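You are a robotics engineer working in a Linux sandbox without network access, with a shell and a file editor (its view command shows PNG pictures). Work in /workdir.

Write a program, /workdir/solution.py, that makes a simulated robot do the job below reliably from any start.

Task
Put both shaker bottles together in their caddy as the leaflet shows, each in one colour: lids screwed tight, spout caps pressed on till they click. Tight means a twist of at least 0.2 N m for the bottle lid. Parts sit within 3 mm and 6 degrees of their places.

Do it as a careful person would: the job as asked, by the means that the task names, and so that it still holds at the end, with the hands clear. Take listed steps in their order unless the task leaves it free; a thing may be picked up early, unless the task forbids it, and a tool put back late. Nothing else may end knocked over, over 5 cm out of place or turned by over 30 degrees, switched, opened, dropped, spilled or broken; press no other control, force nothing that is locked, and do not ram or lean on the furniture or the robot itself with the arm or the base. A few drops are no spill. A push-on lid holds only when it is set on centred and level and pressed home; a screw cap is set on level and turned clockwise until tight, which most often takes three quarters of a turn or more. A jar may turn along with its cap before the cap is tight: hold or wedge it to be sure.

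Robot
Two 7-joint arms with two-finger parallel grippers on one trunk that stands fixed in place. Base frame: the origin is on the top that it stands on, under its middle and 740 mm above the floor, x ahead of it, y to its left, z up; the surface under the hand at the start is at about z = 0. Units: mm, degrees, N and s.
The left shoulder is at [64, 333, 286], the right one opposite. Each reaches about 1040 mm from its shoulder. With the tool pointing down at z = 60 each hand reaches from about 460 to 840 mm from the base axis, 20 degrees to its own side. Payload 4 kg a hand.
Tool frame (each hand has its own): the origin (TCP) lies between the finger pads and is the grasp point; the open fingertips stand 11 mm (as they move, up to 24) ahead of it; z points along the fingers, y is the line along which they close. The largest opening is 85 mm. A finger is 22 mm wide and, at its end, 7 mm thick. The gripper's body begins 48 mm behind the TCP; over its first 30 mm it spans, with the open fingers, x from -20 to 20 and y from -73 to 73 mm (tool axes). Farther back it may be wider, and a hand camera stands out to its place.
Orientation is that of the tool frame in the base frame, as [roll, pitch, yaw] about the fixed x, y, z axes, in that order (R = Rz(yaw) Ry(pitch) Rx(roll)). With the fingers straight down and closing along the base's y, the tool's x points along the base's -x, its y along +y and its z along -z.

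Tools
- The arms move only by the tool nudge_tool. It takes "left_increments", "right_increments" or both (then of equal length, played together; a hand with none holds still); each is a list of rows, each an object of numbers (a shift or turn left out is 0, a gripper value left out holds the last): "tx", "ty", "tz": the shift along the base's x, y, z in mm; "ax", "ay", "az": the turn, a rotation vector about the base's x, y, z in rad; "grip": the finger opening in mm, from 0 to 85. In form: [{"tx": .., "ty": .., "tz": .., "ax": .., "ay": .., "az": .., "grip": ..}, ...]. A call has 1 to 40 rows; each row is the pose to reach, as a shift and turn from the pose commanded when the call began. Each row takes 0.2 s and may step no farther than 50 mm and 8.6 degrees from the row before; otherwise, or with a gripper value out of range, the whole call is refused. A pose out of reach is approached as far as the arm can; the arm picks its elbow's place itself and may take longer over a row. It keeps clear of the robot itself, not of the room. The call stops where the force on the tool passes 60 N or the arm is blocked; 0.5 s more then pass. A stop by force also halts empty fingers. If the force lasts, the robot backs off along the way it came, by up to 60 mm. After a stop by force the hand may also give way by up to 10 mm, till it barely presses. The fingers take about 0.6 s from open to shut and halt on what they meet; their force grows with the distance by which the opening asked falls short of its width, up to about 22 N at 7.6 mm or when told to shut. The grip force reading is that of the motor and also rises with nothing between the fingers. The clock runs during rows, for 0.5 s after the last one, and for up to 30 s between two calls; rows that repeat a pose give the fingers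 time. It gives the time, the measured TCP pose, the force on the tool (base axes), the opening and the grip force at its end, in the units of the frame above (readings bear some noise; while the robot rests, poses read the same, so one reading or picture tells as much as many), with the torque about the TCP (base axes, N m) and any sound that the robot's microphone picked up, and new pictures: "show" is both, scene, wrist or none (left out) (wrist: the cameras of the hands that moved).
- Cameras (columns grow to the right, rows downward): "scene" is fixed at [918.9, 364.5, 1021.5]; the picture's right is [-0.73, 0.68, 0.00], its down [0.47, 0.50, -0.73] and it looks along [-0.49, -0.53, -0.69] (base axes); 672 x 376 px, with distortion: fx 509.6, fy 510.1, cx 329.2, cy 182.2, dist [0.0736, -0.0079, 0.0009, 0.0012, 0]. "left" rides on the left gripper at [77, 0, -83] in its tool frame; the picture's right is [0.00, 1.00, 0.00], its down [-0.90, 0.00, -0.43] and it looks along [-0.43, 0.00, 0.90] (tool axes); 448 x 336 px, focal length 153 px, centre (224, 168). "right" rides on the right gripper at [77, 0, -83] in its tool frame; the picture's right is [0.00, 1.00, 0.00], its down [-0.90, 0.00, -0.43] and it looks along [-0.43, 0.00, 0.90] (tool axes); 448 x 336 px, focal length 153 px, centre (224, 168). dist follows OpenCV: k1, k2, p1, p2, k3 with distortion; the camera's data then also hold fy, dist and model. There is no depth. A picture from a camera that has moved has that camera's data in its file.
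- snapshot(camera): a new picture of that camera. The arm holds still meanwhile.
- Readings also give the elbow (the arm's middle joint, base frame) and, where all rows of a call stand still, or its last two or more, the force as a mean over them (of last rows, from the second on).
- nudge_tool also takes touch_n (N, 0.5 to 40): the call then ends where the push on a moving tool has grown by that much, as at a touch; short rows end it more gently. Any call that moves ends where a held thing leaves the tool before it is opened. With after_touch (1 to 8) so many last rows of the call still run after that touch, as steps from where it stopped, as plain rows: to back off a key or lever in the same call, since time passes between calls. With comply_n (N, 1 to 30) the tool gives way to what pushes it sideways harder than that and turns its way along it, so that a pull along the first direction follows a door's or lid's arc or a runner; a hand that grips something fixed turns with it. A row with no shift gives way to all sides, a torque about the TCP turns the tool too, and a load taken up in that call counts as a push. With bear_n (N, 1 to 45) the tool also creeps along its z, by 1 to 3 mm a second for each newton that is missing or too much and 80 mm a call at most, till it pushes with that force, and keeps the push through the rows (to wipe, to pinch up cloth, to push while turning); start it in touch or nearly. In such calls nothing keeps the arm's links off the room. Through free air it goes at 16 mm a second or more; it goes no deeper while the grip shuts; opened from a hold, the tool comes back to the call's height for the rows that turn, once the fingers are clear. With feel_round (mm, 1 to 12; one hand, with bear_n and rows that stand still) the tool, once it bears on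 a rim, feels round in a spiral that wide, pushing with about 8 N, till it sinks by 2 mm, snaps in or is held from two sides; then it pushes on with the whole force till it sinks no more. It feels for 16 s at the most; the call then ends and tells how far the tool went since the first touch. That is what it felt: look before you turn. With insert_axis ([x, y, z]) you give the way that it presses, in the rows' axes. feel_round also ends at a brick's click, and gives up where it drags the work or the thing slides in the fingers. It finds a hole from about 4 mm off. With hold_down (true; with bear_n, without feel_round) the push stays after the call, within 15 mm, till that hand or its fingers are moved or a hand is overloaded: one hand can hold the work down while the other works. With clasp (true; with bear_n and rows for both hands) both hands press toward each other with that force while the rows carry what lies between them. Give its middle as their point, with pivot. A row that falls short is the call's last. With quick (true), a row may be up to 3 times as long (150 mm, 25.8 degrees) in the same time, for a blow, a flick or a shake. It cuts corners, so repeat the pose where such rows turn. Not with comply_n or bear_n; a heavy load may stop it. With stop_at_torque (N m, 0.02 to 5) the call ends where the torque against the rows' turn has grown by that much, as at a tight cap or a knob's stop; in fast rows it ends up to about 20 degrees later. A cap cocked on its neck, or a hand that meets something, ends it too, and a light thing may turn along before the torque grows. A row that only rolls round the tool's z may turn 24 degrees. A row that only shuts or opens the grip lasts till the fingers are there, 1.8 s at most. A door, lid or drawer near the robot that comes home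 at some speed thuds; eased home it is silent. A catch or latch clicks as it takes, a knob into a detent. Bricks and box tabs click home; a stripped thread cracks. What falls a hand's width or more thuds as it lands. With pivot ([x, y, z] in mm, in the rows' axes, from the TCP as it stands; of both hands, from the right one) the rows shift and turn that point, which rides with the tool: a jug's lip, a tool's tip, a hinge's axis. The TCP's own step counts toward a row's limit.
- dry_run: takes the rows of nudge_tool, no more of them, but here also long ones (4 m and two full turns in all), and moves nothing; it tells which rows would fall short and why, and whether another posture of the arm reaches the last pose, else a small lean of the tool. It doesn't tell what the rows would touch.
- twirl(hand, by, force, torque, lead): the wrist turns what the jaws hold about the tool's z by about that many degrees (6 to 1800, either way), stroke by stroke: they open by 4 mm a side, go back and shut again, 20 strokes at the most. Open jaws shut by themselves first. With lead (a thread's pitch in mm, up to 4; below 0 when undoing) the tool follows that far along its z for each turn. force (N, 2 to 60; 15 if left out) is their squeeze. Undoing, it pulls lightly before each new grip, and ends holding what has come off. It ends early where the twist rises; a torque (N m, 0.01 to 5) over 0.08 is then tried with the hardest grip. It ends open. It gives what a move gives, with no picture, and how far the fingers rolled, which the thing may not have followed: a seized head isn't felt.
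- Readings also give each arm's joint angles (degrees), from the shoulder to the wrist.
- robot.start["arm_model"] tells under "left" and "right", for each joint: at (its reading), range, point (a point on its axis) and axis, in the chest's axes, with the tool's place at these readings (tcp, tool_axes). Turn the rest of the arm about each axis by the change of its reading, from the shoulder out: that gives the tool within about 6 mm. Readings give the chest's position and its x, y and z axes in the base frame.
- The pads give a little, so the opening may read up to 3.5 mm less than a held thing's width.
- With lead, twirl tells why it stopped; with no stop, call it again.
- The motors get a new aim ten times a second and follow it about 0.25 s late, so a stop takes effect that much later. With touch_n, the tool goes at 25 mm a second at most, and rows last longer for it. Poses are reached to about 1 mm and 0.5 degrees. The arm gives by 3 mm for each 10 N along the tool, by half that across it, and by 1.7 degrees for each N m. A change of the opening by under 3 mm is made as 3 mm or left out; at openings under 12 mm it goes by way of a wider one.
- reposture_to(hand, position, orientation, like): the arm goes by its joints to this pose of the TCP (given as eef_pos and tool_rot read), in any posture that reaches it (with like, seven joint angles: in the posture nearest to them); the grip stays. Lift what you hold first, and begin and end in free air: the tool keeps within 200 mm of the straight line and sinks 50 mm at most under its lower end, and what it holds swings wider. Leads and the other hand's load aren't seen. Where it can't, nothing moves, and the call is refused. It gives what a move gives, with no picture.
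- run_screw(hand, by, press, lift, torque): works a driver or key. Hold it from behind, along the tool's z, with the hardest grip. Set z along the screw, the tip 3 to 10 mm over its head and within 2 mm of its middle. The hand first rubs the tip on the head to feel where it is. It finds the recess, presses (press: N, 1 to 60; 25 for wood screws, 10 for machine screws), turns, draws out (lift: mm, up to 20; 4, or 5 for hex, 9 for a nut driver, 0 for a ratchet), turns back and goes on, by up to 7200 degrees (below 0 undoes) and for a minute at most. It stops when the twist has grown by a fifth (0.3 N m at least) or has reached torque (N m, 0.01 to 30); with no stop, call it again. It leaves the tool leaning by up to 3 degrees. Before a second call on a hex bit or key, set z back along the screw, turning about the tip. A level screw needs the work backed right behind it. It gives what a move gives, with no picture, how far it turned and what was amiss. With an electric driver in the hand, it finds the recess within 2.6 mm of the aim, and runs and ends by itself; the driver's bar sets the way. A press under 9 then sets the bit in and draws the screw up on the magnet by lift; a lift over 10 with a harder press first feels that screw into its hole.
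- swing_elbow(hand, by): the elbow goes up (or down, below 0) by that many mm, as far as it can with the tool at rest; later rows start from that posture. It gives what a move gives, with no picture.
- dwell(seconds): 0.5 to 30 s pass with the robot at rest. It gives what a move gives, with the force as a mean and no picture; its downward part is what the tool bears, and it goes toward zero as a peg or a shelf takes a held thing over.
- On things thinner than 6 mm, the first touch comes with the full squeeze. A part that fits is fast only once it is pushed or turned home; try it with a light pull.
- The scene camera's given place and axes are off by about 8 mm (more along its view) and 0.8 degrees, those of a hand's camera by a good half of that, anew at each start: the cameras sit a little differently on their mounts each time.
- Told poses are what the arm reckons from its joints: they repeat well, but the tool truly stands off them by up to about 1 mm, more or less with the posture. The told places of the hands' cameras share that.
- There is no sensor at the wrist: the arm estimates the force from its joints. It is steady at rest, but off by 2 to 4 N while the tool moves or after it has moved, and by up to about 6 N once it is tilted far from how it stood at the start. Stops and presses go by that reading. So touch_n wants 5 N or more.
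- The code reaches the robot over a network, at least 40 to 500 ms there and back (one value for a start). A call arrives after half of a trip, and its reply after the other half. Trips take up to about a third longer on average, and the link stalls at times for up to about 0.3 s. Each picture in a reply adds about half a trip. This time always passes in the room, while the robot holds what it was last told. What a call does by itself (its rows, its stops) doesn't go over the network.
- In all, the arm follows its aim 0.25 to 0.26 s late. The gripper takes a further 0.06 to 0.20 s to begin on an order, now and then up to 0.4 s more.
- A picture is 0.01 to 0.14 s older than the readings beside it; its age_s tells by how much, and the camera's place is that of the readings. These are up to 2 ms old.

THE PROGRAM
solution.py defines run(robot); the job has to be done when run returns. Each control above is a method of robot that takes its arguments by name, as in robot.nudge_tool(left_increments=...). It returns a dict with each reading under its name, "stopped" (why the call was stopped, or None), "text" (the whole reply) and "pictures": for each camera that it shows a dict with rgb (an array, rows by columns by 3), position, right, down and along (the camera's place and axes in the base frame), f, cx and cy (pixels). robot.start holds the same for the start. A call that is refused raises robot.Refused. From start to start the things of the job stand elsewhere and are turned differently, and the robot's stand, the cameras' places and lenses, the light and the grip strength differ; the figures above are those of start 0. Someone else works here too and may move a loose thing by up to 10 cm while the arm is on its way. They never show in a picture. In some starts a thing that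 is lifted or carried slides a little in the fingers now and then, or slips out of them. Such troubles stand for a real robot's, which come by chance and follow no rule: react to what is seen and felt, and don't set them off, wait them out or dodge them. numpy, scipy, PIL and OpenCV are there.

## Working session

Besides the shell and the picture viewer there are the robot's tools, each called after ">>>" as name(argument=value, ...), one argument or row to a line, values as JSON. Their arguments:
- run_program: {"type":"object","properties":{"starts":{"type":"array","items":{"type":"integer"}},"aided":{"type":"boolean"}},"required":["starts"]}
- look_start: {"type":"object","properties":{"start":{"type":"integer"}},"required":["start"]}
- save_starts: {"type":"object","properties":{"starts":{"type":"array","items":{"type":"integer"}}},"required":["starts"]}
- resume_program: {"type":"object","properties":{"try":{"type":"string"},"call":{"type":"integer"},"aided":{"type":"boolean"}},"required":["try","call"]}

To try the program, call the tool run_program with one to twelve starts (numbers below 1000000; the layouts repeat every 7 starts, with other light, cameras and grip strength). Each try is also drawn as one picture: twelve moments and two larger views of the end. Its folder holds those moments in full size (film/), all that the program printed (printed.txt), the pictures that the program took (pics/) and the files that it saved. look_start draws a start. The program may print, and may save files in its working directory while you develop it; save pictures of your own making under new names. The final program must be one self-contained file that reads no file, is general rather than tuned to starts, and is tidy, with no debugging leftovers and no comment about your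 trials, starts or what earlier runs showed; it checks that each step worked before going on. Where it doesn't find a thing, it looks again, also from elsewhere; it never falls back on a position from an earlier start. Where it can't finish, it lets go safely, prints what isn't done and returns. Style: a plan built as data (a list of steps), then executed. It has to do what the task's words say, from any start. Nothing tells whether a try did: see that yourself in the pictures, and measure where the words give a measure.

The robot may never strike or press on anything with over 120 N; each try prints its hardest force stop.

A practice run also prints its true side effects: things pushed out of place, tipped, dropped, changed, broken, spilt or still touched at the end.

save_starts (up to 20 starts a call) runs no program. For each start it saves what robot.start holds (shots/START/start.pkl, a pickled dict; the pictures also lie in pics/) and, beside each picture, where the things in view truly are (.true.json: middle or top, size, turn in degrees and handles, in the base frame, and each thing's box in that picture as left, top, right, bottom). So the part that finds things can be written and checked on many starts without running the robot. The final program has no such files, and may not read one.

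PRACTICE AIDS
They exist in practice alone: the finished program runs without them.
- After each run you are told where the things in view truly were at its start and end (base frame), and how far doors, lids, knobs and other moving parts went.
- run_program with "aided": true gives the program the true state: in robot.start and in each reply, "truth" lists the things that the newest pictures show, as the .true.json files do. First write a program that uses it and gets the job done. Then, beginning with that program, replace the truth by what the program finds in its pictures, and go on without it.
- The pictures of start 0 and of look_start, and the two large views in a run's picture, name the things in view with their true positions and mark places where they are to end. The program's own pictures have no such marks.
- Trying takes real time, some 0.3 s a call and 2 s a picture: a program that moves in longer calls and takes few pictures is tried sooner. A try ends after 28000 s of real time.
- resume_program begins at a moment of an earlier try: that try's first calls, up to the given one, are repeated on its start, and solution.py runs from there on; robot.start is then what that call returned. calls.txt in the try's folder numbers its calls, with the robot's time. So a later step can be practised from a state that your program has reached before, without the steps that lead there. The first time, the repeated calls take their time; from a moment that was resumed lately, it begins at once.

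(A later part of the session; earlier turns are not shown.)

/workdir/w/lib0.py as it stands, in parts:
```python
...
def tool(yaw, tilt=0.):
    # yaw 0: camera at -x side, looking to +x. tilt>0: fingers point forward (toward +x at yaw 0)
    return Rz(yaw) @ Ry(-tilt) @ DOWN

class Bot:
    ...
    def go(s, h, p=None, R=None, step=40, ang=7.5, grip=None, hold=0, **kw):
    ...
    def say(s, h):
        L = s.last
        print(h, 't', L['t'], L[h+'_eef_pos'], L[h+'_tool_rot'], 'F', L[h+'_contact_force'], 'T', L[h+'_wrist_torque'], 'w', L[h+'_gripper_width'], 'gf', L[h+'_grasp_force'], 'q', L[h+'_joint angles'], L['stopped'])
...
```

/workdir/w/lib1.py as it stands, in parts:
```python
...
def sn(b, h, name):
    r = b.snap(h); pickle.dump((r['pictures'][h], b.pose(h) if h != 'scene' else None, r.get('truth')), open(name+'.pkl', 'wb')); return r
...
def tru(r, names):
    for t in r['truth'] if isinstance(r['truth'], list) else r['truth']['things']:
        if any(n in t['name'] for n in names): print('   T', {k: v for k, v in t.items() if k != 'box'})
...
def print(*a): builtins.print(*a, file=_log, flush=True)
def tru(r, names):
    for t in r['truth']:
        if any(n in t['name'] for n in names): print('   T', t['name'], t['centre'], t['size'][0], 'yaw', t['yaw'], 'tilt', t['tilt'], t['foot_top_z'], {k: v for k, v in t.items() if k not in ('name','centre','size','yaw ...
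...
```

```bash
cd /workdir; d=$(ls -d runs/* | tail -1); echo $d; grep -v "tray\|159.0\|58.0 yaw\|leaflet" $d/log.txt | cut -c1-300 | tail -28; tail -12 $d/calls.txt
```

```text
runs/012_start21
right t 137.9 [199.5, -650.1, 249.6] [-179.9, 0.3, -66.4] F [0.6, 2.2, -0.2] T [-0.33, 0.06, -0.04] w 85.0 gf 0.1 q [-62.8, 9.4, 4.6, 107.3, -0.9, 63.5, 1.4] None
right t 141.5 [258.6, -263.6, 197.0] [-179.8, 60.0, -4.9] F [0.4, -4.6, 0.2] T [0.3, -0.3, -0.67] w 85.0 gf 0.1 q [-26.4, 55.2, -53.6, 100.3, 8.5, 96.2, -42.3] None
right t 143.3 [258.0, -263.4, 96.6] [-179.8, 60.2, -4.8] F [0.8, 0.2, 1.8] T [-0.05, -0.38, 0.08] w 85.0 gf 0.1 q [-23.7, 66.3, -48.1, 101.1, 16.2, 86.4, -41.6] None
right t 145.9 [197.5, -258.3, 61.9] [-180.0, 60.0, -5.0] F [-0.4, -1.3, 1.0] T [0.14, -0.3, -0.27] w 85.0 gf 0.0 q [-23.6, 68.6, -46.0, 112.2, 19.0, 73.8, -44.1] None
right t 147.7 [197.7, -258.5, 62.0] [-180.0, 60.0, -4.9] F [-0.7, -1.4, 1.2] T [0.15, -0.34, -0.23] w 49.3 gf 21.6 q [-23.6, 68.6, -46.0, 112.2, 19.0, 73.8, -44.1] None
left t 153.7 [198.0, -258.5, 220.0] [180.0, 0.1, 25.0] F [-1.5, 1.7, 3.2] T [-0.3, -0.25, 0.04] w 70.7 gf 0.0 q [77.4, 44.5, 1.8, 55.9, -1.4, 79.6, -100.9] None
left t 158.3 [198.0, -257.9, 122.1] [180.0, 0.1, 25.0] F [-1.4, 1.0, 2.5] T [-0.12, -0.14, 0.17] w 70.7 gf 0.1 q [76.8, 49.0, 0.4, 65.4, -0.5, 65.5, -101.4] None
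   T shaker bottle [198.0, -258.0, 58.0] 51.0 yaw -171.0 tilt 0 [10.0, 106.0] {}
   T bottle lid [198.0, -258.0, 118.0] 53.0 yaw 88.0 tilt 0 [100.0, 135.0] {}
   >> ["left joints allow a turn about the tool's z of: [310.0, -100.0]"]
left t 173.7 [198.5, -257.0, 121.7] [179.5, -1.1, -67.4] F [-2.8, 1.4, 3.4] T [-0.25, -0.15, -0.02] w 66.1 gf 0.0 q [66.6, 50.1, -20.8, 66.9, 17.3, 64.8, -20.1] the twist at the wrist rose to the torque asked for
right t 173.7 [198.5, -258.5, 62.0] [179.9, 60.2, -5.0] F [1.3, -1.0, 1.8] T [0.02, -0.41, -0.24] w 49.3 gf 21.3 q [-23.5, 68.7, -45.9, 111.9, 18.9, 74.1, -44.0] the twist at the wrist rose to the torque asked for
   >> ['fingers rolled: 73.0', 'strokes: 3', 'stopped: the twist at the wrist rose to the torque asked for']
   T bottle caddy [205.0, -308.0, 17.0] 190.0 yaw 98.0 tilt 0 [0.0, 34.0] {}
   T shaker bottle [199.0, -258.0, 58.0] 51.0 yaw -171.0 tilt 1 [10.0, 107.0] {}
   T bottle lid [200.0, -258.0, 117.0] 53.0 yaw 3.0 tilt 1 [99.0, 135.0] {}
left t 187.4 [198.2, -252.0, 124.6] [178.5, -2.5, -73.5] F [-3.0, 3.1, 1.1] T [-0.36, -0.07, 0.17] w 65.1 gf 0.0 q [64.6, 48.7, -22.7, 70.0, 17.8, 62.1, -14.3] the twist at the wrist rose to the torque asked for
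right t 187.4 [198.4, -258.7, 62.3] [-179.9, 60.3, -4.9] F [0.4, -3.2, 0.1] T [0.15, -0.22, -0.4] w 49.3 gf 21.3 q [-23.7, 68.7, -46.0, 111.9, 18.8, 74.1, -44.0] the twist at the wrist rose to the torque asked for
   >> ['fingers rolled: 1.0', 'strokes: 2', 'stopped: the twist at the wrist rose to the torque asked for']
   T bottle caddy [204.0, -308.0, 17.0] 190.0 yaw 98.0 tilt 0 [0.0, 34.0] {}
   T shaker bottle [199.0, -258.0, 59.0] 51.0 yaw -170.0 tilt 2 [10.0, 108.0] {}
   T bottle lid [201.0, -258.0, 117.0] 53.0 yaw 2.0 tilt 2 [99.0, 136.0] {}
left t 201.1 [199.5, -249.8, 128.7] [178.6, -3.5, -77.7] F [-2.6, 2.6, 3.9] T [-0.16, -0.14, 0.08] w 64.8 gf 0.1 q [63.7, 47.7, -23.7, 71.5, 18.4, 60.9, -10.6] the twist at the wrist rose to the torque asked for
right t 201.1 [198.1, -258.7, 62.2] [-179.7, 60.1, -4.8] F [0.2, -0.5, 1.3] T [0.07, -0.48, -0.09] w 49.3 gf 21.6 q [-23.8, 68.7, -46.0, 112.1, 18.9, 73.9, -43.9] the twist at the wrist rose to the torque asked for
   >> ['fingers rolled: 2.0', 'strokes: 2', 'stopped: the twist at the wrist rose to the torque asked for']
   T bottle caddy [204.0, -308.0, 17.0] 190.0 yaw 98.0 tilt 0 [0.0, 34.0] {}
   T shaker bottle [199.0, -258.0, 59.0] 51.0 yaw -170.0 tilt 3 [10.0, 108.0] {}
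   T bottle lid [201.0, -258.0, 117.0] 53.0 yaw -3.0 tilt 3 [99.0, 136.0] {}
52 143.3 s nudge_tool
53 145.9 s nudge_tool
54 147.7 s nudge_tool
55 153.7 s reposture_to
56 158.3 s nudge_tool
57 158.6 s snapshot
58 173.7 s twirl
59 174.0 s snapshot
60 187.4 s twirl
61 187.8 s snapshot
62 201.1 s twirl
63 201.4 s snapshot
```

```bash
cd /workdir; ls; ls w runs; cat w/lib0.py w/kin0.py w/lib1.py w/ik1.py w/geo.py w/mont.py
```

```text
pics
runs
shots
solution.py
start0
w
runs:
002_start9
003_start2
004_start0
005_start0
006_start0
007_start7
008_start14
008_start21
009_start21
010_start21
011_start21
012_start21

w:
a.png
b.png
e1.py
e2.py
e3.py
e4.py
e5.py
e6.py
e7.py
geo.py
ik1.py
kin0.py
lib0.py
lib1.py
log.txt
m.py
m2.py
model.py
mont.py
scenes.png
scenes2.png
t.py
wrists.png
import numpy as np, pickle, json
from scipy.spatial.transform import Rotation as Rot
from PIL import Image
np.set_printoptions(precision=2, suppress=True, linewidth=160)

def rpy(r): return Rot.from_euler('xyz', r, degrees=True).as_matrix()
def to_rpy(R): return Rot.from_matrix(R).as_euler('xyz', degrees=True).tolist()
def Rz(a): return Rot.from_euler('z', a, degrees=True).as_matrix()
def Ry(a): return Rot.from_euler('y', a, degrees=True).as_matrix()
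DOWN = np.diag([-1., 1., -1.])
def tool(yaw, tilt=0.):
    # yaw 0: camera at -x side, looking to +x. tilt>0: fingers point forward (toward +x at yaw 0)
    return Rz(yaw) @ Ry(-tilt) @ DOWN

class Bot:
    def __init__(s, robot):
        s.r = robot; s.last = robot.start; s.n = 0
        s.cmd = {h: s.pose(h) for h in ('left', 'right')}
    def pose(s, h): return np.array(s.last[h+'_eef_pos'], float), rpy(s.last[h+'_tool_rot'])
    def rows(s, h, pts, step=40, ang=7.5):
        p0, R0 = s.cmd[h]; out = []; p, R = p0, R0
        for (p1, R1) in pts:
            p1 = np.array(p1, float)
            w = Rot.from_matrix(R1 @ R.T).as_rotvec()
            n = max(1, int(np.ceil(max(np.linalg.norm(p1-p)/step, np.degrees(np.linalg.norm(w))/ang))))
            for i in range(1, n+1):
                out.append((p+(p1-p)*i/n, Rot.from_rotvec(w*i/n).as_matrix() @ R))
            p, R = p1, R1
        return out
    def enc(s, h, poses, grip=None):
        p0, R0 = s.cmd[h]; out = []
        for p, R in poses:
            w = Rot.from_matrix(R @ R0.T).as_rotvec(); d = p-p0
            r = dict(tx=d[0], ty=d[1], tz=d[2], ax=w[0], ay=w[1], az=w[2])
            r = {k: float(v) for k, v in r.items()}
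            if grip is not None: r['grip'] = float(grip)
            out.append(r)
        return out
    def go(s, h, p=None, R=None, step=40, ang=7.5, grip=None, hold=0, **kw):
        p = s.cmd[h][0] if p is None else np.array(p, float); R = s.cmd[h][1] if R is None else R
        poses = s.rows(h, [(p, R)], step, ang); poses += [poses[-1]]*hold
        while poses:
            ch, poses = poses[:40], poses[40:]
            k = dict(kw)
            if poses: k.pop('show', None)
            s.last = s.r.nudge_tool(**{h+'_increments': s.enc(h, ch, grip)}, **k)
            s.cmd[h] = ch[-1]
            e = np.linalg.norm(s.pose(h)[0]-ch[-1][0])
            if s.last['stopped'] or e > 5:
                print('  !!', h, 'stopped', s.last['stopped'], 'err', round(e, 1)); s.cmd[h] = s.pose(h); break
        s.say(h)
        return s.last
    def say(s, h):
        L = s.last
        print(h, 't', L['t'], L[h+'_eef_pos'], L[h+'_tool_rot'], 'F', L[h+'_contact_force'], 'T', L[h+'_wrist_torque'], 'w', L[h+'_gripper_width'], 'gf', L[h+'_grasp_force'], 'q', L[h+'_joint angles'], L['stopped'])
    def repost(s, h, p, R, like=None):
        kw = {} if like is None else dict(like=[float(a) for a in like])
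        s.last = s.r.reposture_to(hand=h, position=[float(a) for a in p], orientation=to_rpy(R), **kw)
        s.cmd[h] = (np.array(p, float), R); s.say(h)
    def snap(s, cam):
        r = s.r.snapshot(camera=cam); return r
class Kin:
    def __init__(s, start, h):
        m = start['arm_model'][h]
        C = np.array(start['chest axes'], float).T; c = np.array(start['chest position'], float)
        s.at = np.radians(m['at']); s.lim = np.radians(m['range'])
        s.P = np.array(m['point']) @ C.T + c
        s.A = np.array(m['axis']) @ C.T; s.A /= np.linalg.norm(s.A, axis=1)[:, None]
        s.tcp = C @ np.array(m['tcp']) + c
        s.R0 = C @ np.array(m['tool_axes']).T
        s.K = [np.array([[0,-a[2],a[1]],[a[2],0,-a[0]],[-a[1],a[0],0]]) for a in s.A]
        s.K2 = [k@k for k in s.K]
    def fk(s, q):
        R = np.eye(3); t = np.zeros(3); P = np.empty((7,3)); A = np.empty((7,3))
        for i in range(7):
            P[i] = R@s.P[i]+t; A[i] = R@s.A[i]
            d = q[i]-s.at[i]
            R = R@(np.eye(3)+np.sin(d)*s.K[i]+(1-np.cos(d))*s.K2[i]); t = P[i]-R@s.P[i]
        return R@s.tcp+t, R@s.R0, P, A
    def ik(s, p, R, q0, n=80):
        q = np.array(q0, float)
        for it in range(n):
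            x, Rq, P, A = s.fk(q)
            e = np.r_[(p-x)/300, Rot.from_matrix(R@Rq.T).as_rotvec()]
            J = np.vstack([np.cross(A, x-P).T/300, A.T])
            Ji = J.T@np.linalg.inv(J@J.T+1e-3*np.eye(6))
            z = np.zeros(7); z[2] = -0.2*q[2]
            dq = Ji@e+(np.eye(7)-Ji@J)@z*(it < n-15)
            dq *= min(1, 0.3/np.abs(dq).max())
            q = np.clip(q+dq, s.lim[:,0], s.lim[:,1])
        x, Rq, P, A = s.fk(q)
        return q, np.linalg.norm(p-x)+300*np.linalg.norm(Rot.from_matrix(R@Rq.T).as_rotvec())
BASE = {'left': np.array([60., 330.]), 'right': np.array([60., -330.])}
def wrap(a): return (a+180) % 360-180
def azim(h, p): d = np.array(p[:2])-BASE[h]; return np.degrees(np.arctan2(d[1], d[0]))
def yaw_tilt(R):
    y = R[:, 1]; yaw = np.degrees(np.arctan2(-y[0], y[1]))
    z = Rz(-yaw) @ R[:, 2]
    return yaw, np.degrees(np.arctan2(z[0], -z[2]))
def nat(h, p, roll=0, tilt=0): return tool(azim(h, p)+180+roll, tilt)
def path(b, h, p1, R1, z):
    p0, R0 = b.cmd[h]; p1 = np.array(p1, float)
    (y0, t0), (y1, t1) = yaw_tilt(R0), yaw_tilt(R1)
    a0, a1 = azim(h, p0), azim(h, p1)
    r0, r1 = np.linalg.norm(p0[:2]-BASE[h]), np.linalg.norm(p1[:2]-BASE[h])
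    w0, w1 = wrap(y0-a0-180), wrap(y1-a1-180)
    z0, z1 = max(z, p0[2]), max(z, p1[2])
    pts = [(np.r_[p0[:2], z0], R0)]
    n = int(np.ceil(max(abs(a1-a0)*max(r0, r1)/57/38, abs(a1+w1-a0-w0)/6.5, abs(t1-t0)/5, abs(r1-r0)/35, 1)))
    for s in np.arange(1, n+1)/n:
        a = a0+(a1-a0)*s; r = r0+(r1-r0)*s
        pts.append((np.r_[BASE[h]+r*np.array([np.cos(np.radians(a)), np.sin(np.radians(a))]), z0+(z1-z0)*s], tool(a+180+w0+(w1-w0)*s, t0+(t1-t0)*s)))
    pts.append((p1, R1))
    return pts
def travel(b, h, p1, R1, z=250, grip=None, **kw):
    poses = b.rows(h, path(b, h, p1, R1, z), 30, 8.4); poses.append(poses[-1])
    while poses:
        ch, poses = poses[:40], poses[40:]
        k = dict(kw)
        if poses: k.pop('show', None)
        b.last = b.r.nudge_tool(**{h+'_increments': b.enc(h, ch, grip)}, **k)
        b.cmd[h] = ch[-1]
        e = np.linalg.norm(b.pose(h)[0]-ch[-1][0])
        if b.last['stopped'] or e > 5:
            print('  !!', h, 'stopped', b.last['stopped'], 'err', round(e, 1)); b.cmd[h] = b.pose(h); raise SystemExit
    b.say(h)
def sn(b, h, name):
    r = b.snap(h); pickle.dump((r['pictures'][h], b.pose(h) if h != 'scene' else None, r.get('truth')), open(name+'.pkl', 'wb')); return r
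def extra(b):
    print('   >>', [l for l in b.last['text'].split('\n') if not l.startswith(('left_', 'right_', 'chest', 't:'))], {k: v for k, v in b.last.items() if not k.startswith(('left_', 'right_', 'chest', 'text', 'truth', 'pictures', 't'))})
def grip(b, h, w):
    b.go(h, grip=w, hold=2)
def tru(r, names):
    for t in r['truth'] if isinstance(r['truth'], list) else r['truth']['things']:
        if any(n in t['name'] for n in names): print('   T', {k: v for k, v in t.items() if k != 'box'})
import builtins
_log = open('log.txt', 'w')
def print(*a): builtins.print(*a, file=_log, flush=True)
def tru(r, names):
    for t in r['truth']:
        if any(n in t['name'] for n in names): print('   T', t['name'], t['centre'], t['size'][0], 'yaw', t['yaw'], 'tilt', t['tilt'], t['foot_top_z'], {k: v for k, v in t.items() if k not in ('name','centre','size','yaw','tilt','foot_top_z','box')})
def extra(b):
    print('   >>', [l for l in b.last['text'].split('\n') if not l.startswith(('left_', 'right_', 'chest', 't:'))])
def srs(h, p, R, swivel, flip=False):
    sg = 1 if h == 'right' else -1
    S = np.r_[BASE[h], 285.7]; L1, L2 = 420.8, 314.3
    W = np.array(p)-309.5*R[:, 2]; d = W-S; D = np.linalg.norm(d); u = d/D
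    q4 = np.arccos(np.clip((D*D-L1*L1-L2*L2)/(2*L1*L2), -1, 1))
    up = np.array([0, 0, 1.])-u[2]*u; up /= np.linalg.norm(up)
    v = np.cos(np.radians(swivel))*up+np.sin(np.radians(swivel))*np.cross(up, u)
    a = (D*D+L1*L1-L2*L2)/(2*D); E = S+a*u+np.sqrt(max(L1*L1-a*a, 0))*v
    z3 = (E-S)/L1; y3 = np.cross(v, u); R3 = np.c_[np.cross(y3, z3), y3, z3]
    a1, q2, a3 = Rot.from_matrix(R3).as_euler('ZYZ', degrees=True)
    a5, q6, a7 = Rot.from_matrix((R3@Ry(np.degrees(q4))).T@R@np.diag([-1, -1, 1.])).as_euler('ZYZ', degrees=True)
    if flip: a5, q6, a7 = wrap(a5+180), -q6, wrap(a7+180)
    return np.array([sg*a1, q2, -sg*a3, np.degrees(q4), -sg*a5, q6, -sg*a7]), E, W
import pickle, numpy as np, cv2
from scipy.optimize import least_squares
from scipy.spatial.transform import Rotation as Rot
np.set_printoptions(precision=2, suppress=True, linewidth=160)
def load(f):
    P,pose,tr=pickle.load(open(f,'rb')); return P,pose
def proj(P,X):
    d=np.asarray(X,float)-P['position']; z=d@P['along']
    return np.stack([P['cx']+P['f']*(d@P['right'])/z, P['cy']+P['f']*(d@P['down'])/z],-1)
def ray(P,u,v): return P['along']+P['right']*(u-P['cx'])/P['f']+P['down']*(v-P['cy'])/P['f']
def onz(P,u,v,z):
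    r=ray(P,u,v); return P['position']+r*(z-P['position'][2])/r[2]
def warp(P,o,ex,ey,w,h,s):
    a,b=np.meshgrid(np.arange(-w/2,w/2,s),np.arange(-h/2,h/2,s))
    X=np.array(o)+a[...,None]*np.array(ex)+b[...,None]*np.array(ey)
    uv=proj(P,X).astype(np.float32)-0.5
    im=cv2.remap(P['rgb'],uv[...,0],uv[...,1],cv2.INTER_CUBIC)
    im=np.ascontiguousarray(im)
    for k in range(0,int(w)+1,10):
        x=int((k-(w/2)%10+ (w/2)%10)/s); cv2.line(im,(x,0),(x,8),(255,255,255),1)
    return im
import sys, pickle, numpy as np
from PIL import Image
out=sys.argv[1]; sc=float(sys.argv[2]); cols=int(sys.argv[3]); rot=int(sys.argv[4]); fs=sys.argv[5:]
ims=[]
for f in fs:
    im=Image.fromarray(pickle.load(open(f,'rb'))[0]['rgb']) if f.endswith('pkl') else Image.open(f).convert('RGB')
    im=im.rotate(rot); ims.append(im.resize((int(im.width*sc),int(im.height*sc)),Image.LANCZOS))
w=max(i.width for i in ims); h=max(i.height for i in ims)
W=Image.new('RGB',(w*cols,h*((len(ims)+cols-1)//cols)))
for i,im in enumerate(ims): W.paste(im,((i%cols)*w,(i//cols)*h))
W.save(out)
```

View /workdir/start0/pics/000_scene.png

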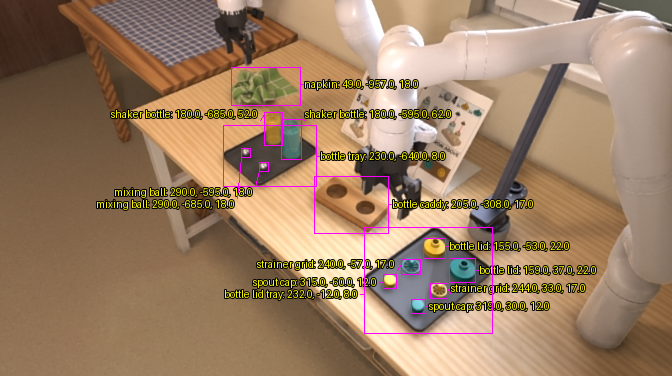

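```bash
cd /workdir; cat w/e4.py; echo ------; cat w/e7.py; echo -----; cat runs/008_start21/calls.txt | head -60; ls runs/008_start21 runs/012_start21; cat shots/0/pics/*scene*.true.json | head -c 3000
```

```text
def run(robot):
    b = Bot(robot)
    R_ = 'right'; L_ = 'left'
    travel(b, L_, [330, 60, 300], nat(L_, [330, 60]))
    wells = {'y': [198.0, -258.5], 't': [212.0, -357.5]}
    for c, src, top in (('y', [180, -685], 100), ('t', [180, -595], 120)):
        zg = top-24
        travel(b, R_, src+[zg+60], nat(R_, src, 0, 22), grip=85)
        b.go(R_, src+[zg], step=20); grip(b, R_, 0)
        w = wells[c]
        travel(b, R_, w+[zg+40], nat(R_, w, 0, 22), z=zg+150)
        b.go(R_, w+[zg-5], step=5, touch_n=8)
        grip(b, R_, 75); b.go(R_, w+[zg+80])
    for c, src, top in (('y', [290, -685], 106), ('t', [290, -595], 126)):
        travel(b, R_, src+[80], nat(R_, src, 0, 0), grip=50)
        b.go(R_, src+[31], step=20); grip(b, R_, 0)
        w = wells[c]
        travel(b, R_, w+[top+29], nat(R_, w, 0, 15), z=200)
        grip(b, R_, 40)
    travel(b, R_, [200, -650, 250], nat(R_, [200, -650]))
    # grid
    src = [244, 33]; w = wells['y']
    travel(b, L_, src+[80], nat(L_, src), grip=30); sn(b, L_, 'g0')
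    b.go(L_, src+[38], step=10); grip(b, L_, 0)
    travel(b, L_, w+[106+34+10], nat(L_, w), z=200); sn(b, L_, 'g1')
    b.go(L_, w+[110], step=4, touch_n=6); r = sn(b, L_, 'g2'); tru(r, ['grid'])
    grip(b, L_, 18); r = sn(b, L_, 'g3'); tru(r, ['grid'])
    b.go(L_, w+[200]); r = sn(b, L_, 'g4'); tru(r, ['grid', 'shaker bottle'])
    src = [155, -53]
    travel(b, L_, src+[80], nat(L_, src), grip=75); sn(b, L_, 'l0')
    b.go(L_, src+[26.5], step=10); grip(b, L_, 0)
    travel(b, L_, w+[106+24+25], nat(L_, w), z=200); sn(b, L_, 'l1')
    b.go(L_, w+[110], step=4, touch_n=6); r = sn(b, L_, 'l2'); tru(r, ['lid', 'shaker bottle']); extra(b)
------
def run(robot):
    b = Bot(robot); L_ = 'left'; R_ = 'right'
    grip(b, L_, 70); b.go(L_, [198, -258, 250])
    travel(b, L_, [250, -50, 250], nat(L_, [250, -50])); grip(b, R_, 85)
    p = np.array([198, -258.3, 62]); R = tool(175, 60)
    pre = p - 70*R[:, 2] + [0, 0, 100]
    b.repost(R_, pre, R, srs(R_, pre, R, -45)[0])
    b.go(R_, p - 70*R[:, 2], step=20); b.go(R_, p, step=10, hold=1); grip(b, R_, 0)
    w = [198, -258.3]; R = tool(205)
    b.repost(L_, w+[220], R, srs(L_, w+[220], R, 0)[0])
    b.go(L_, w+[122], step=10, touch_n=10); r = sn(b, 'scene', 'k3'); tru(r, ['lid', 'shaker']); extra(b)
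    for i in range(3):
        b.last = robot.twirl(hand=L_, by=[420, 300, 100][i], lead=4, torque=0.4, force=25); b.say(L_); b.say(R_); extra(b)
        r = sn(b, L_, 'tw%d' % i); tru(r, ['bottle lid', 'shaker bottle', 'caddy'])
-----
1 5.5 s nudge_tool
2 10.8 s nudge_tool
3 12.2 s nudge_tool
4 14.2 s nudge_tool
5 22.0 s nudge_tool
6 24.6 s nudge_tool
7 26.4 s nudge_tool
8 27.5 s nudge_tool
9 33.8 s nudge_tool
10 35.4 s nudge_tool
11 37.1 s nudge_tool
12 42.3 s nudge_tool
13 44.8 s nudge_tool
14 46.6 s nudge_tool
15 47.8 s nudge_tool
16 54.6 s nudge_tool
17 56.0 s nudge_tool
18 57.8 s nudge_tool
19 65.6 s nudge_tool
20 67.6 s nudge_tool
21 74.4 s nudge_tool
22 75.8 s nudge_tool
23 77.6 s nudge_tool
24 83.0 s nudge_tool
25 84.6 s nudge_tool
26 89.8 s nudge_tool
27 94.0 s nudge_tool
28 94.2 s snapshot
29 96.2 s nudge_tool
30 97.9 s nudge_tool
31 103.8 s nudge_tool
32 104.1 s snapshot
33 106.8 s nudge_tool
34 107.1 s snapshot
35 109.0 s nudge_tool
36 109.3 s snapshot
37 110.6 s nudge_tool
38 110.9 s snapshot
39 116.0 s nudge_tool
40 116.3 s snapshot
41 118.4 s nudge_tool
42 120.2 s nudge_tool
43 125.2 s nudge_tool
44 125.5 s snapshot
45 128.6 s nudge_tool
46 128.8 s snapshot
runs/008_start21:
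calls.txt
film
film.png
g0.pkl
g1.pkl
g2.pkl
g3.pkl
g4.pkl
l0.pkl
l1.pkl
l2.pkl
pics
printed.txt
solution.py

runs/012_start21:
calls.txt
film
film.png
k3.pkl
log.txt
pics
printed.txt
solution.py
tw0.pkl
tw1.pkl
tw2.pkl
{"time_s": 0.0, "things": [{"name": "bottle caddy", "centre": [205.0, -308.0, 17.0], "size": [190.0, 90.0, 34.0], "yaw": 98.0, "tilt": 0, "foot_top_z": [0.0, 34.0], "box": [314, 176, 388, 233]}, {"name": "shaker bottle", "centre": [180.0, -595.0, 62.0], "size": [58.0, 58.0, 116.0], "yaw": 90.0, "tilt": 0, "foot_top_z": [4.0, 120.0], "box": [281, 119, 301, 159]}, {"name": "mixing ball", "centre": [290.0, -595.0, 18.0], "size": [28.0, 28.0, 28.0], "yaw": 90.0, "tilt": 0, "foot_top_z": [4.0, 32.0], "box": [259, 162, 268, 171]}, {"name": "strainer grid", "centre": [240.0, -57.0, 17.0], "size": [46.0, 46.0, 25.0], "yaw": 87.0, "tilt": 0, "foot_top_z": [4.0, 29.0], "box": [401, 259, 420, 274]}, {"name": "shaker bottle", "centre": [180.0, -685.0, 52.0], "size": [51.0, 51.0, 96.0], "yaw": 90.0, "tilt": 0, "foot_top_z": [4.0, 100.0], "box": [264, 112, 282, 145]}, {"name": "mixing ball", "centre": [290.0, -685.0, 18.0], "size": [28.0, 28.0, 28.0], "yaw": 90.0, "tilt": 0, "foot_top_z": [4.0, 32.0], "box": [241, 148, 250, 157]}, {"name": "strainer grid", "centre": [244.0, 33.0, 17.0], "size": [39.0, 39.0, 25.0], "yaw": 87.0, "tilt": 0, "foot_top_z": [4.0, 29.0], "box": [430, 283, 447, 298]}, {"name": "bottle lid", "centre": [159.0, 37.0, 22.0], "size": [60.0, 60.0, 35.0], "yaw": 87.0, "tilt": 0, "foot_top_z": [4.0, 39.0], "box": [449, 258, 475, 282]}, {"name": "spout cap", "centre": [319.0, 30.0, 12.0], "size": [30.0, 30.0, 16.0], "yaw": 87.0, "tilt": 0, "foot_top_z": [4.0, 20.0], "box": [411, 299, 425, 313]}, {"name": "bottle lid", "centre": [155.0, -53.0, 22.0], "size":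 [53.0, 53.0, 35.0], "yaw": 87.0, "tilt": 0, "foot_top_z": [4.0, 39.0], "box": [423, 238, 445, 258]}, {"name": "spout cap", "centre": [315.0, -60.0, 12.0], "size": [30.0, 30.0, 16.0], "yaw": 87.0, "tilt": 0, "foot_top_z": [4.0, 20.0], "box": [383, 274, 396, 288]}, {"name": "bottle tray", "centre": [230.0, -640.0, 8.0], "size": [190.0, 240.0, 16.0], "yaw": 90.0, "tilt": 0, "foot_top_z": [0.0, 16.0], "box": [223, 125, 316, 186]}, {"name": "napkin", "centre": [49.0, -957.0, 18.0], "corners": [[124.0, -894.0, 22.0], [-67.0, -847.0, 1.0], [-84.0, -1013.0, 25.0], [51.0, -1072.0, 8.0]], "top_z": 60.0, "own_corners": [[85.0, -911.0, 1.0], [134.0, -979.0, 15.0], [20.0, -1058.0, 1.0], [-67.0, -847.0, 1.0]], "lies_open": 0.32, "box": [231, 67, 300, 105]}, {"name": "bottle lid tray", "centre": [232.0, -12.0, 8.0], "size": [190.0, 270.0, 16.0], "yaw": 87.0, "tilt": 0, "foot_top_z": [0.0, 16.0], "box": [364, 227, 492, 333]}]}
```

View /workdir/w/scenes.png

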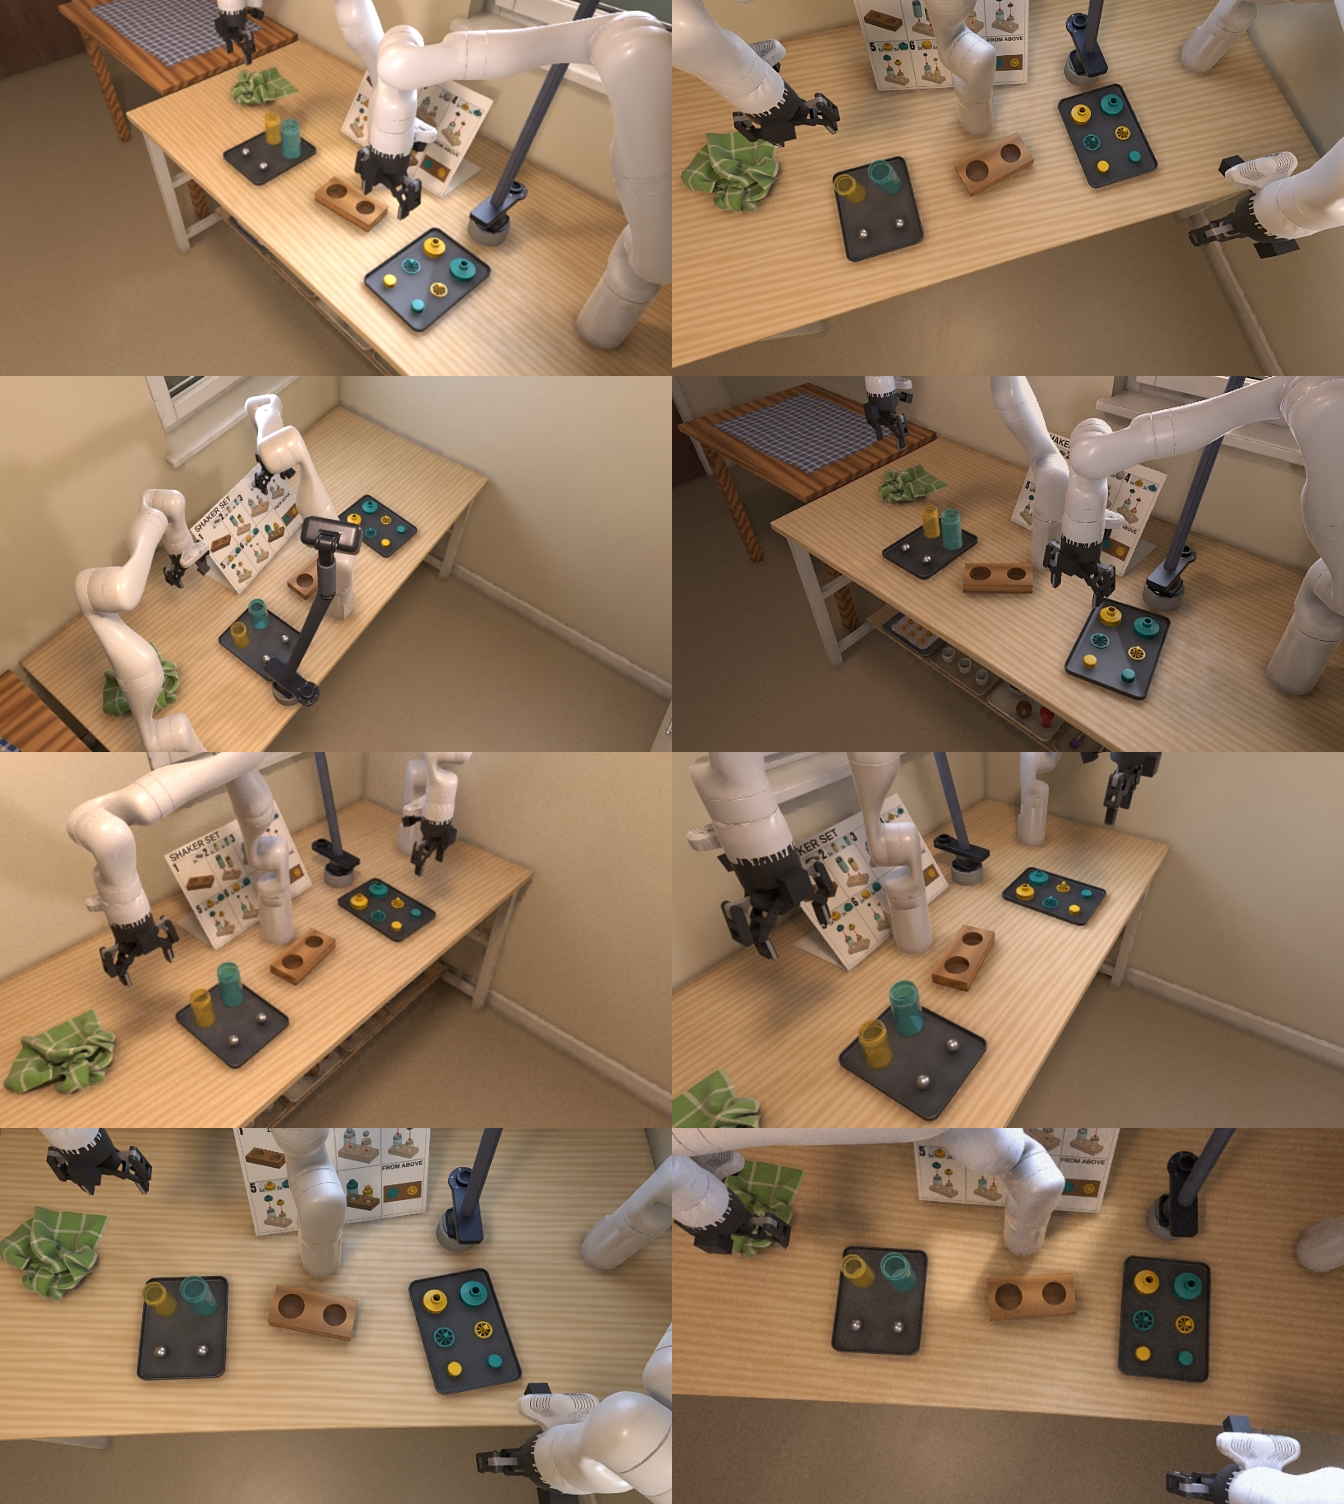

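```bash
cd /workdir; cat > w/e8.py <<'EOF'
def run(robot):
    b = Bot(robot); L_ = 'left'; R_ = 'right'
    b.say(L_); b.say(R_)
    w = [198, -258.3]; z = 122
    b.go(L_, w+[z], tool(205), grip=66, hold=1)
    for i in range(12):
        b.go(L_, grip=0)
        for a in (185, 165, 150):
            b.go(L_, w+[z], tool(a), ang=5, hold=1)
            print('      R', b.last['right_contact_force'], b.last['right_wrist_torque'], b.last.get('heard'))
        r = sn(b, L_, 'tw%d' % i); tru(r, ['bottle lid', 'shaker bottle'])
        b.go(L_, grip=66)
        z = max(z-0.6, 116)
        b.go(L_, w+[z], tool(205), ang=20)
EOF
cat w/lib0.py w/kin0.py w/lib1.py w/model.py w/ik1.py w/e8.py > solution.py; cat runs/012_start21/calls.txt | tail -15
```

```text
49 136.2 s nudge_tool
50 137.9 s nudge_tool
51 141.5 s reposture_to
52 143.3 s nudge_tool
53 145.9 s nudge_tool
54 147.7 s nudge_tool
55 153.7 s reposture_to
56 158.3 s nudge_tool
57 158.6 s snapshot
58 173.7 s twirl
59 174.0 s snapshot
60 187.4 s twirl
61 187.8 s snapshot
62 201.1 s twirl
63 201.4 s snapshot
```

>>> resume_program(
  try="012_start21",
  call=57,
  aided=true,
)

```text
start 21: the program ran to its end; ended at 295 s after 85 calls; force stops 0; side effects: shaker bottle is still touched; picture: runs/013_start21/film.png
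truly, at the start (base frame, mm): bottle caddy middle [205.0, -308.0, 17.0], turned 98.0 degrees; shaker bottle middle [180.0, -595.0, 62.0], turned 90.0 degrees; mixing ball middle [290.0, -595.0, 18.0], turned 90.0 degrees; strainer grid middle [240.0, -57.0, 17.0], turned 87.0 degrees; shaker bottle middle [180.0, -685.0, 52.0], turned 90.0 degrees; mixing ball middle [290.0, -685.0, 18.0], turned 90.0 degrees; strainer grid middle [244.0, 33.0, 17.0], turned 87.0 degrees; bottle lid middle [159.0, 37.0, 22.0], turned 87.0 degrees; spout cap middle [319.0, 30.0, 12.0], turned 87.0 degrees; bottle lid middle [155.0, -53.0, 22.0], turned 87.0 degrees; spout cap middle [315.0, -60.0, 12.0], turned 87.0 degrees; bottle tray middle [230.0, -640.0, 8.0], turned 90.0 degrees; bottle lid tray middle [232.0, -12.0, 8.0], turned 87.0 degrees; napkin middle [49.0, -957.0, 18.0], its own corners [[84.0, -911.0, 1.0], [134.0, -979.0, 15.0], [20.0, -1058.0, 1.0], [-68.0, -847.0, 1.0]], 32% lying open
truly, at the end (base frame, mm): bottle caddy middle [205.0, -308.0, 17.0], turned 98.0 degrees; shaker bottle middle [210.0, -357.0, 68.0], turned 149.0 degrees; strainer grid middle [240.0, -57.0, 17.0], turned 87.0 degrees; shaker bottle middle [198.0, -258.0, 58.0], turned -171.0 degrees; mixing ball middle [202.0, -258.0, 29.0], turned 170.0 degrees; strainer grid middle [198.0, -258.0, 105.0], turned 72.0 degrees; bottle lid middle [159.0, 37.0, 22.0], turned 87.0 degrees; spout cap middle [319.0, 30.0, 12.0], turned 87.0 degrees; bottle lid middle [198.0, -258.0, 112.0], turned -92.0 degrees; spout cap middle [315.0, -60.0, 12.0], turned 87.0 degrees; bottle lid tray middle [232.0, -12.0, 8.0], turned 87.0 degrees; shaker leaflet middle [-107.0, -367.0, 133.0], turned 89.0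 degrees; bottle tray middle [230.0, -640.0, 8.0], turned 90.0 degrees
```

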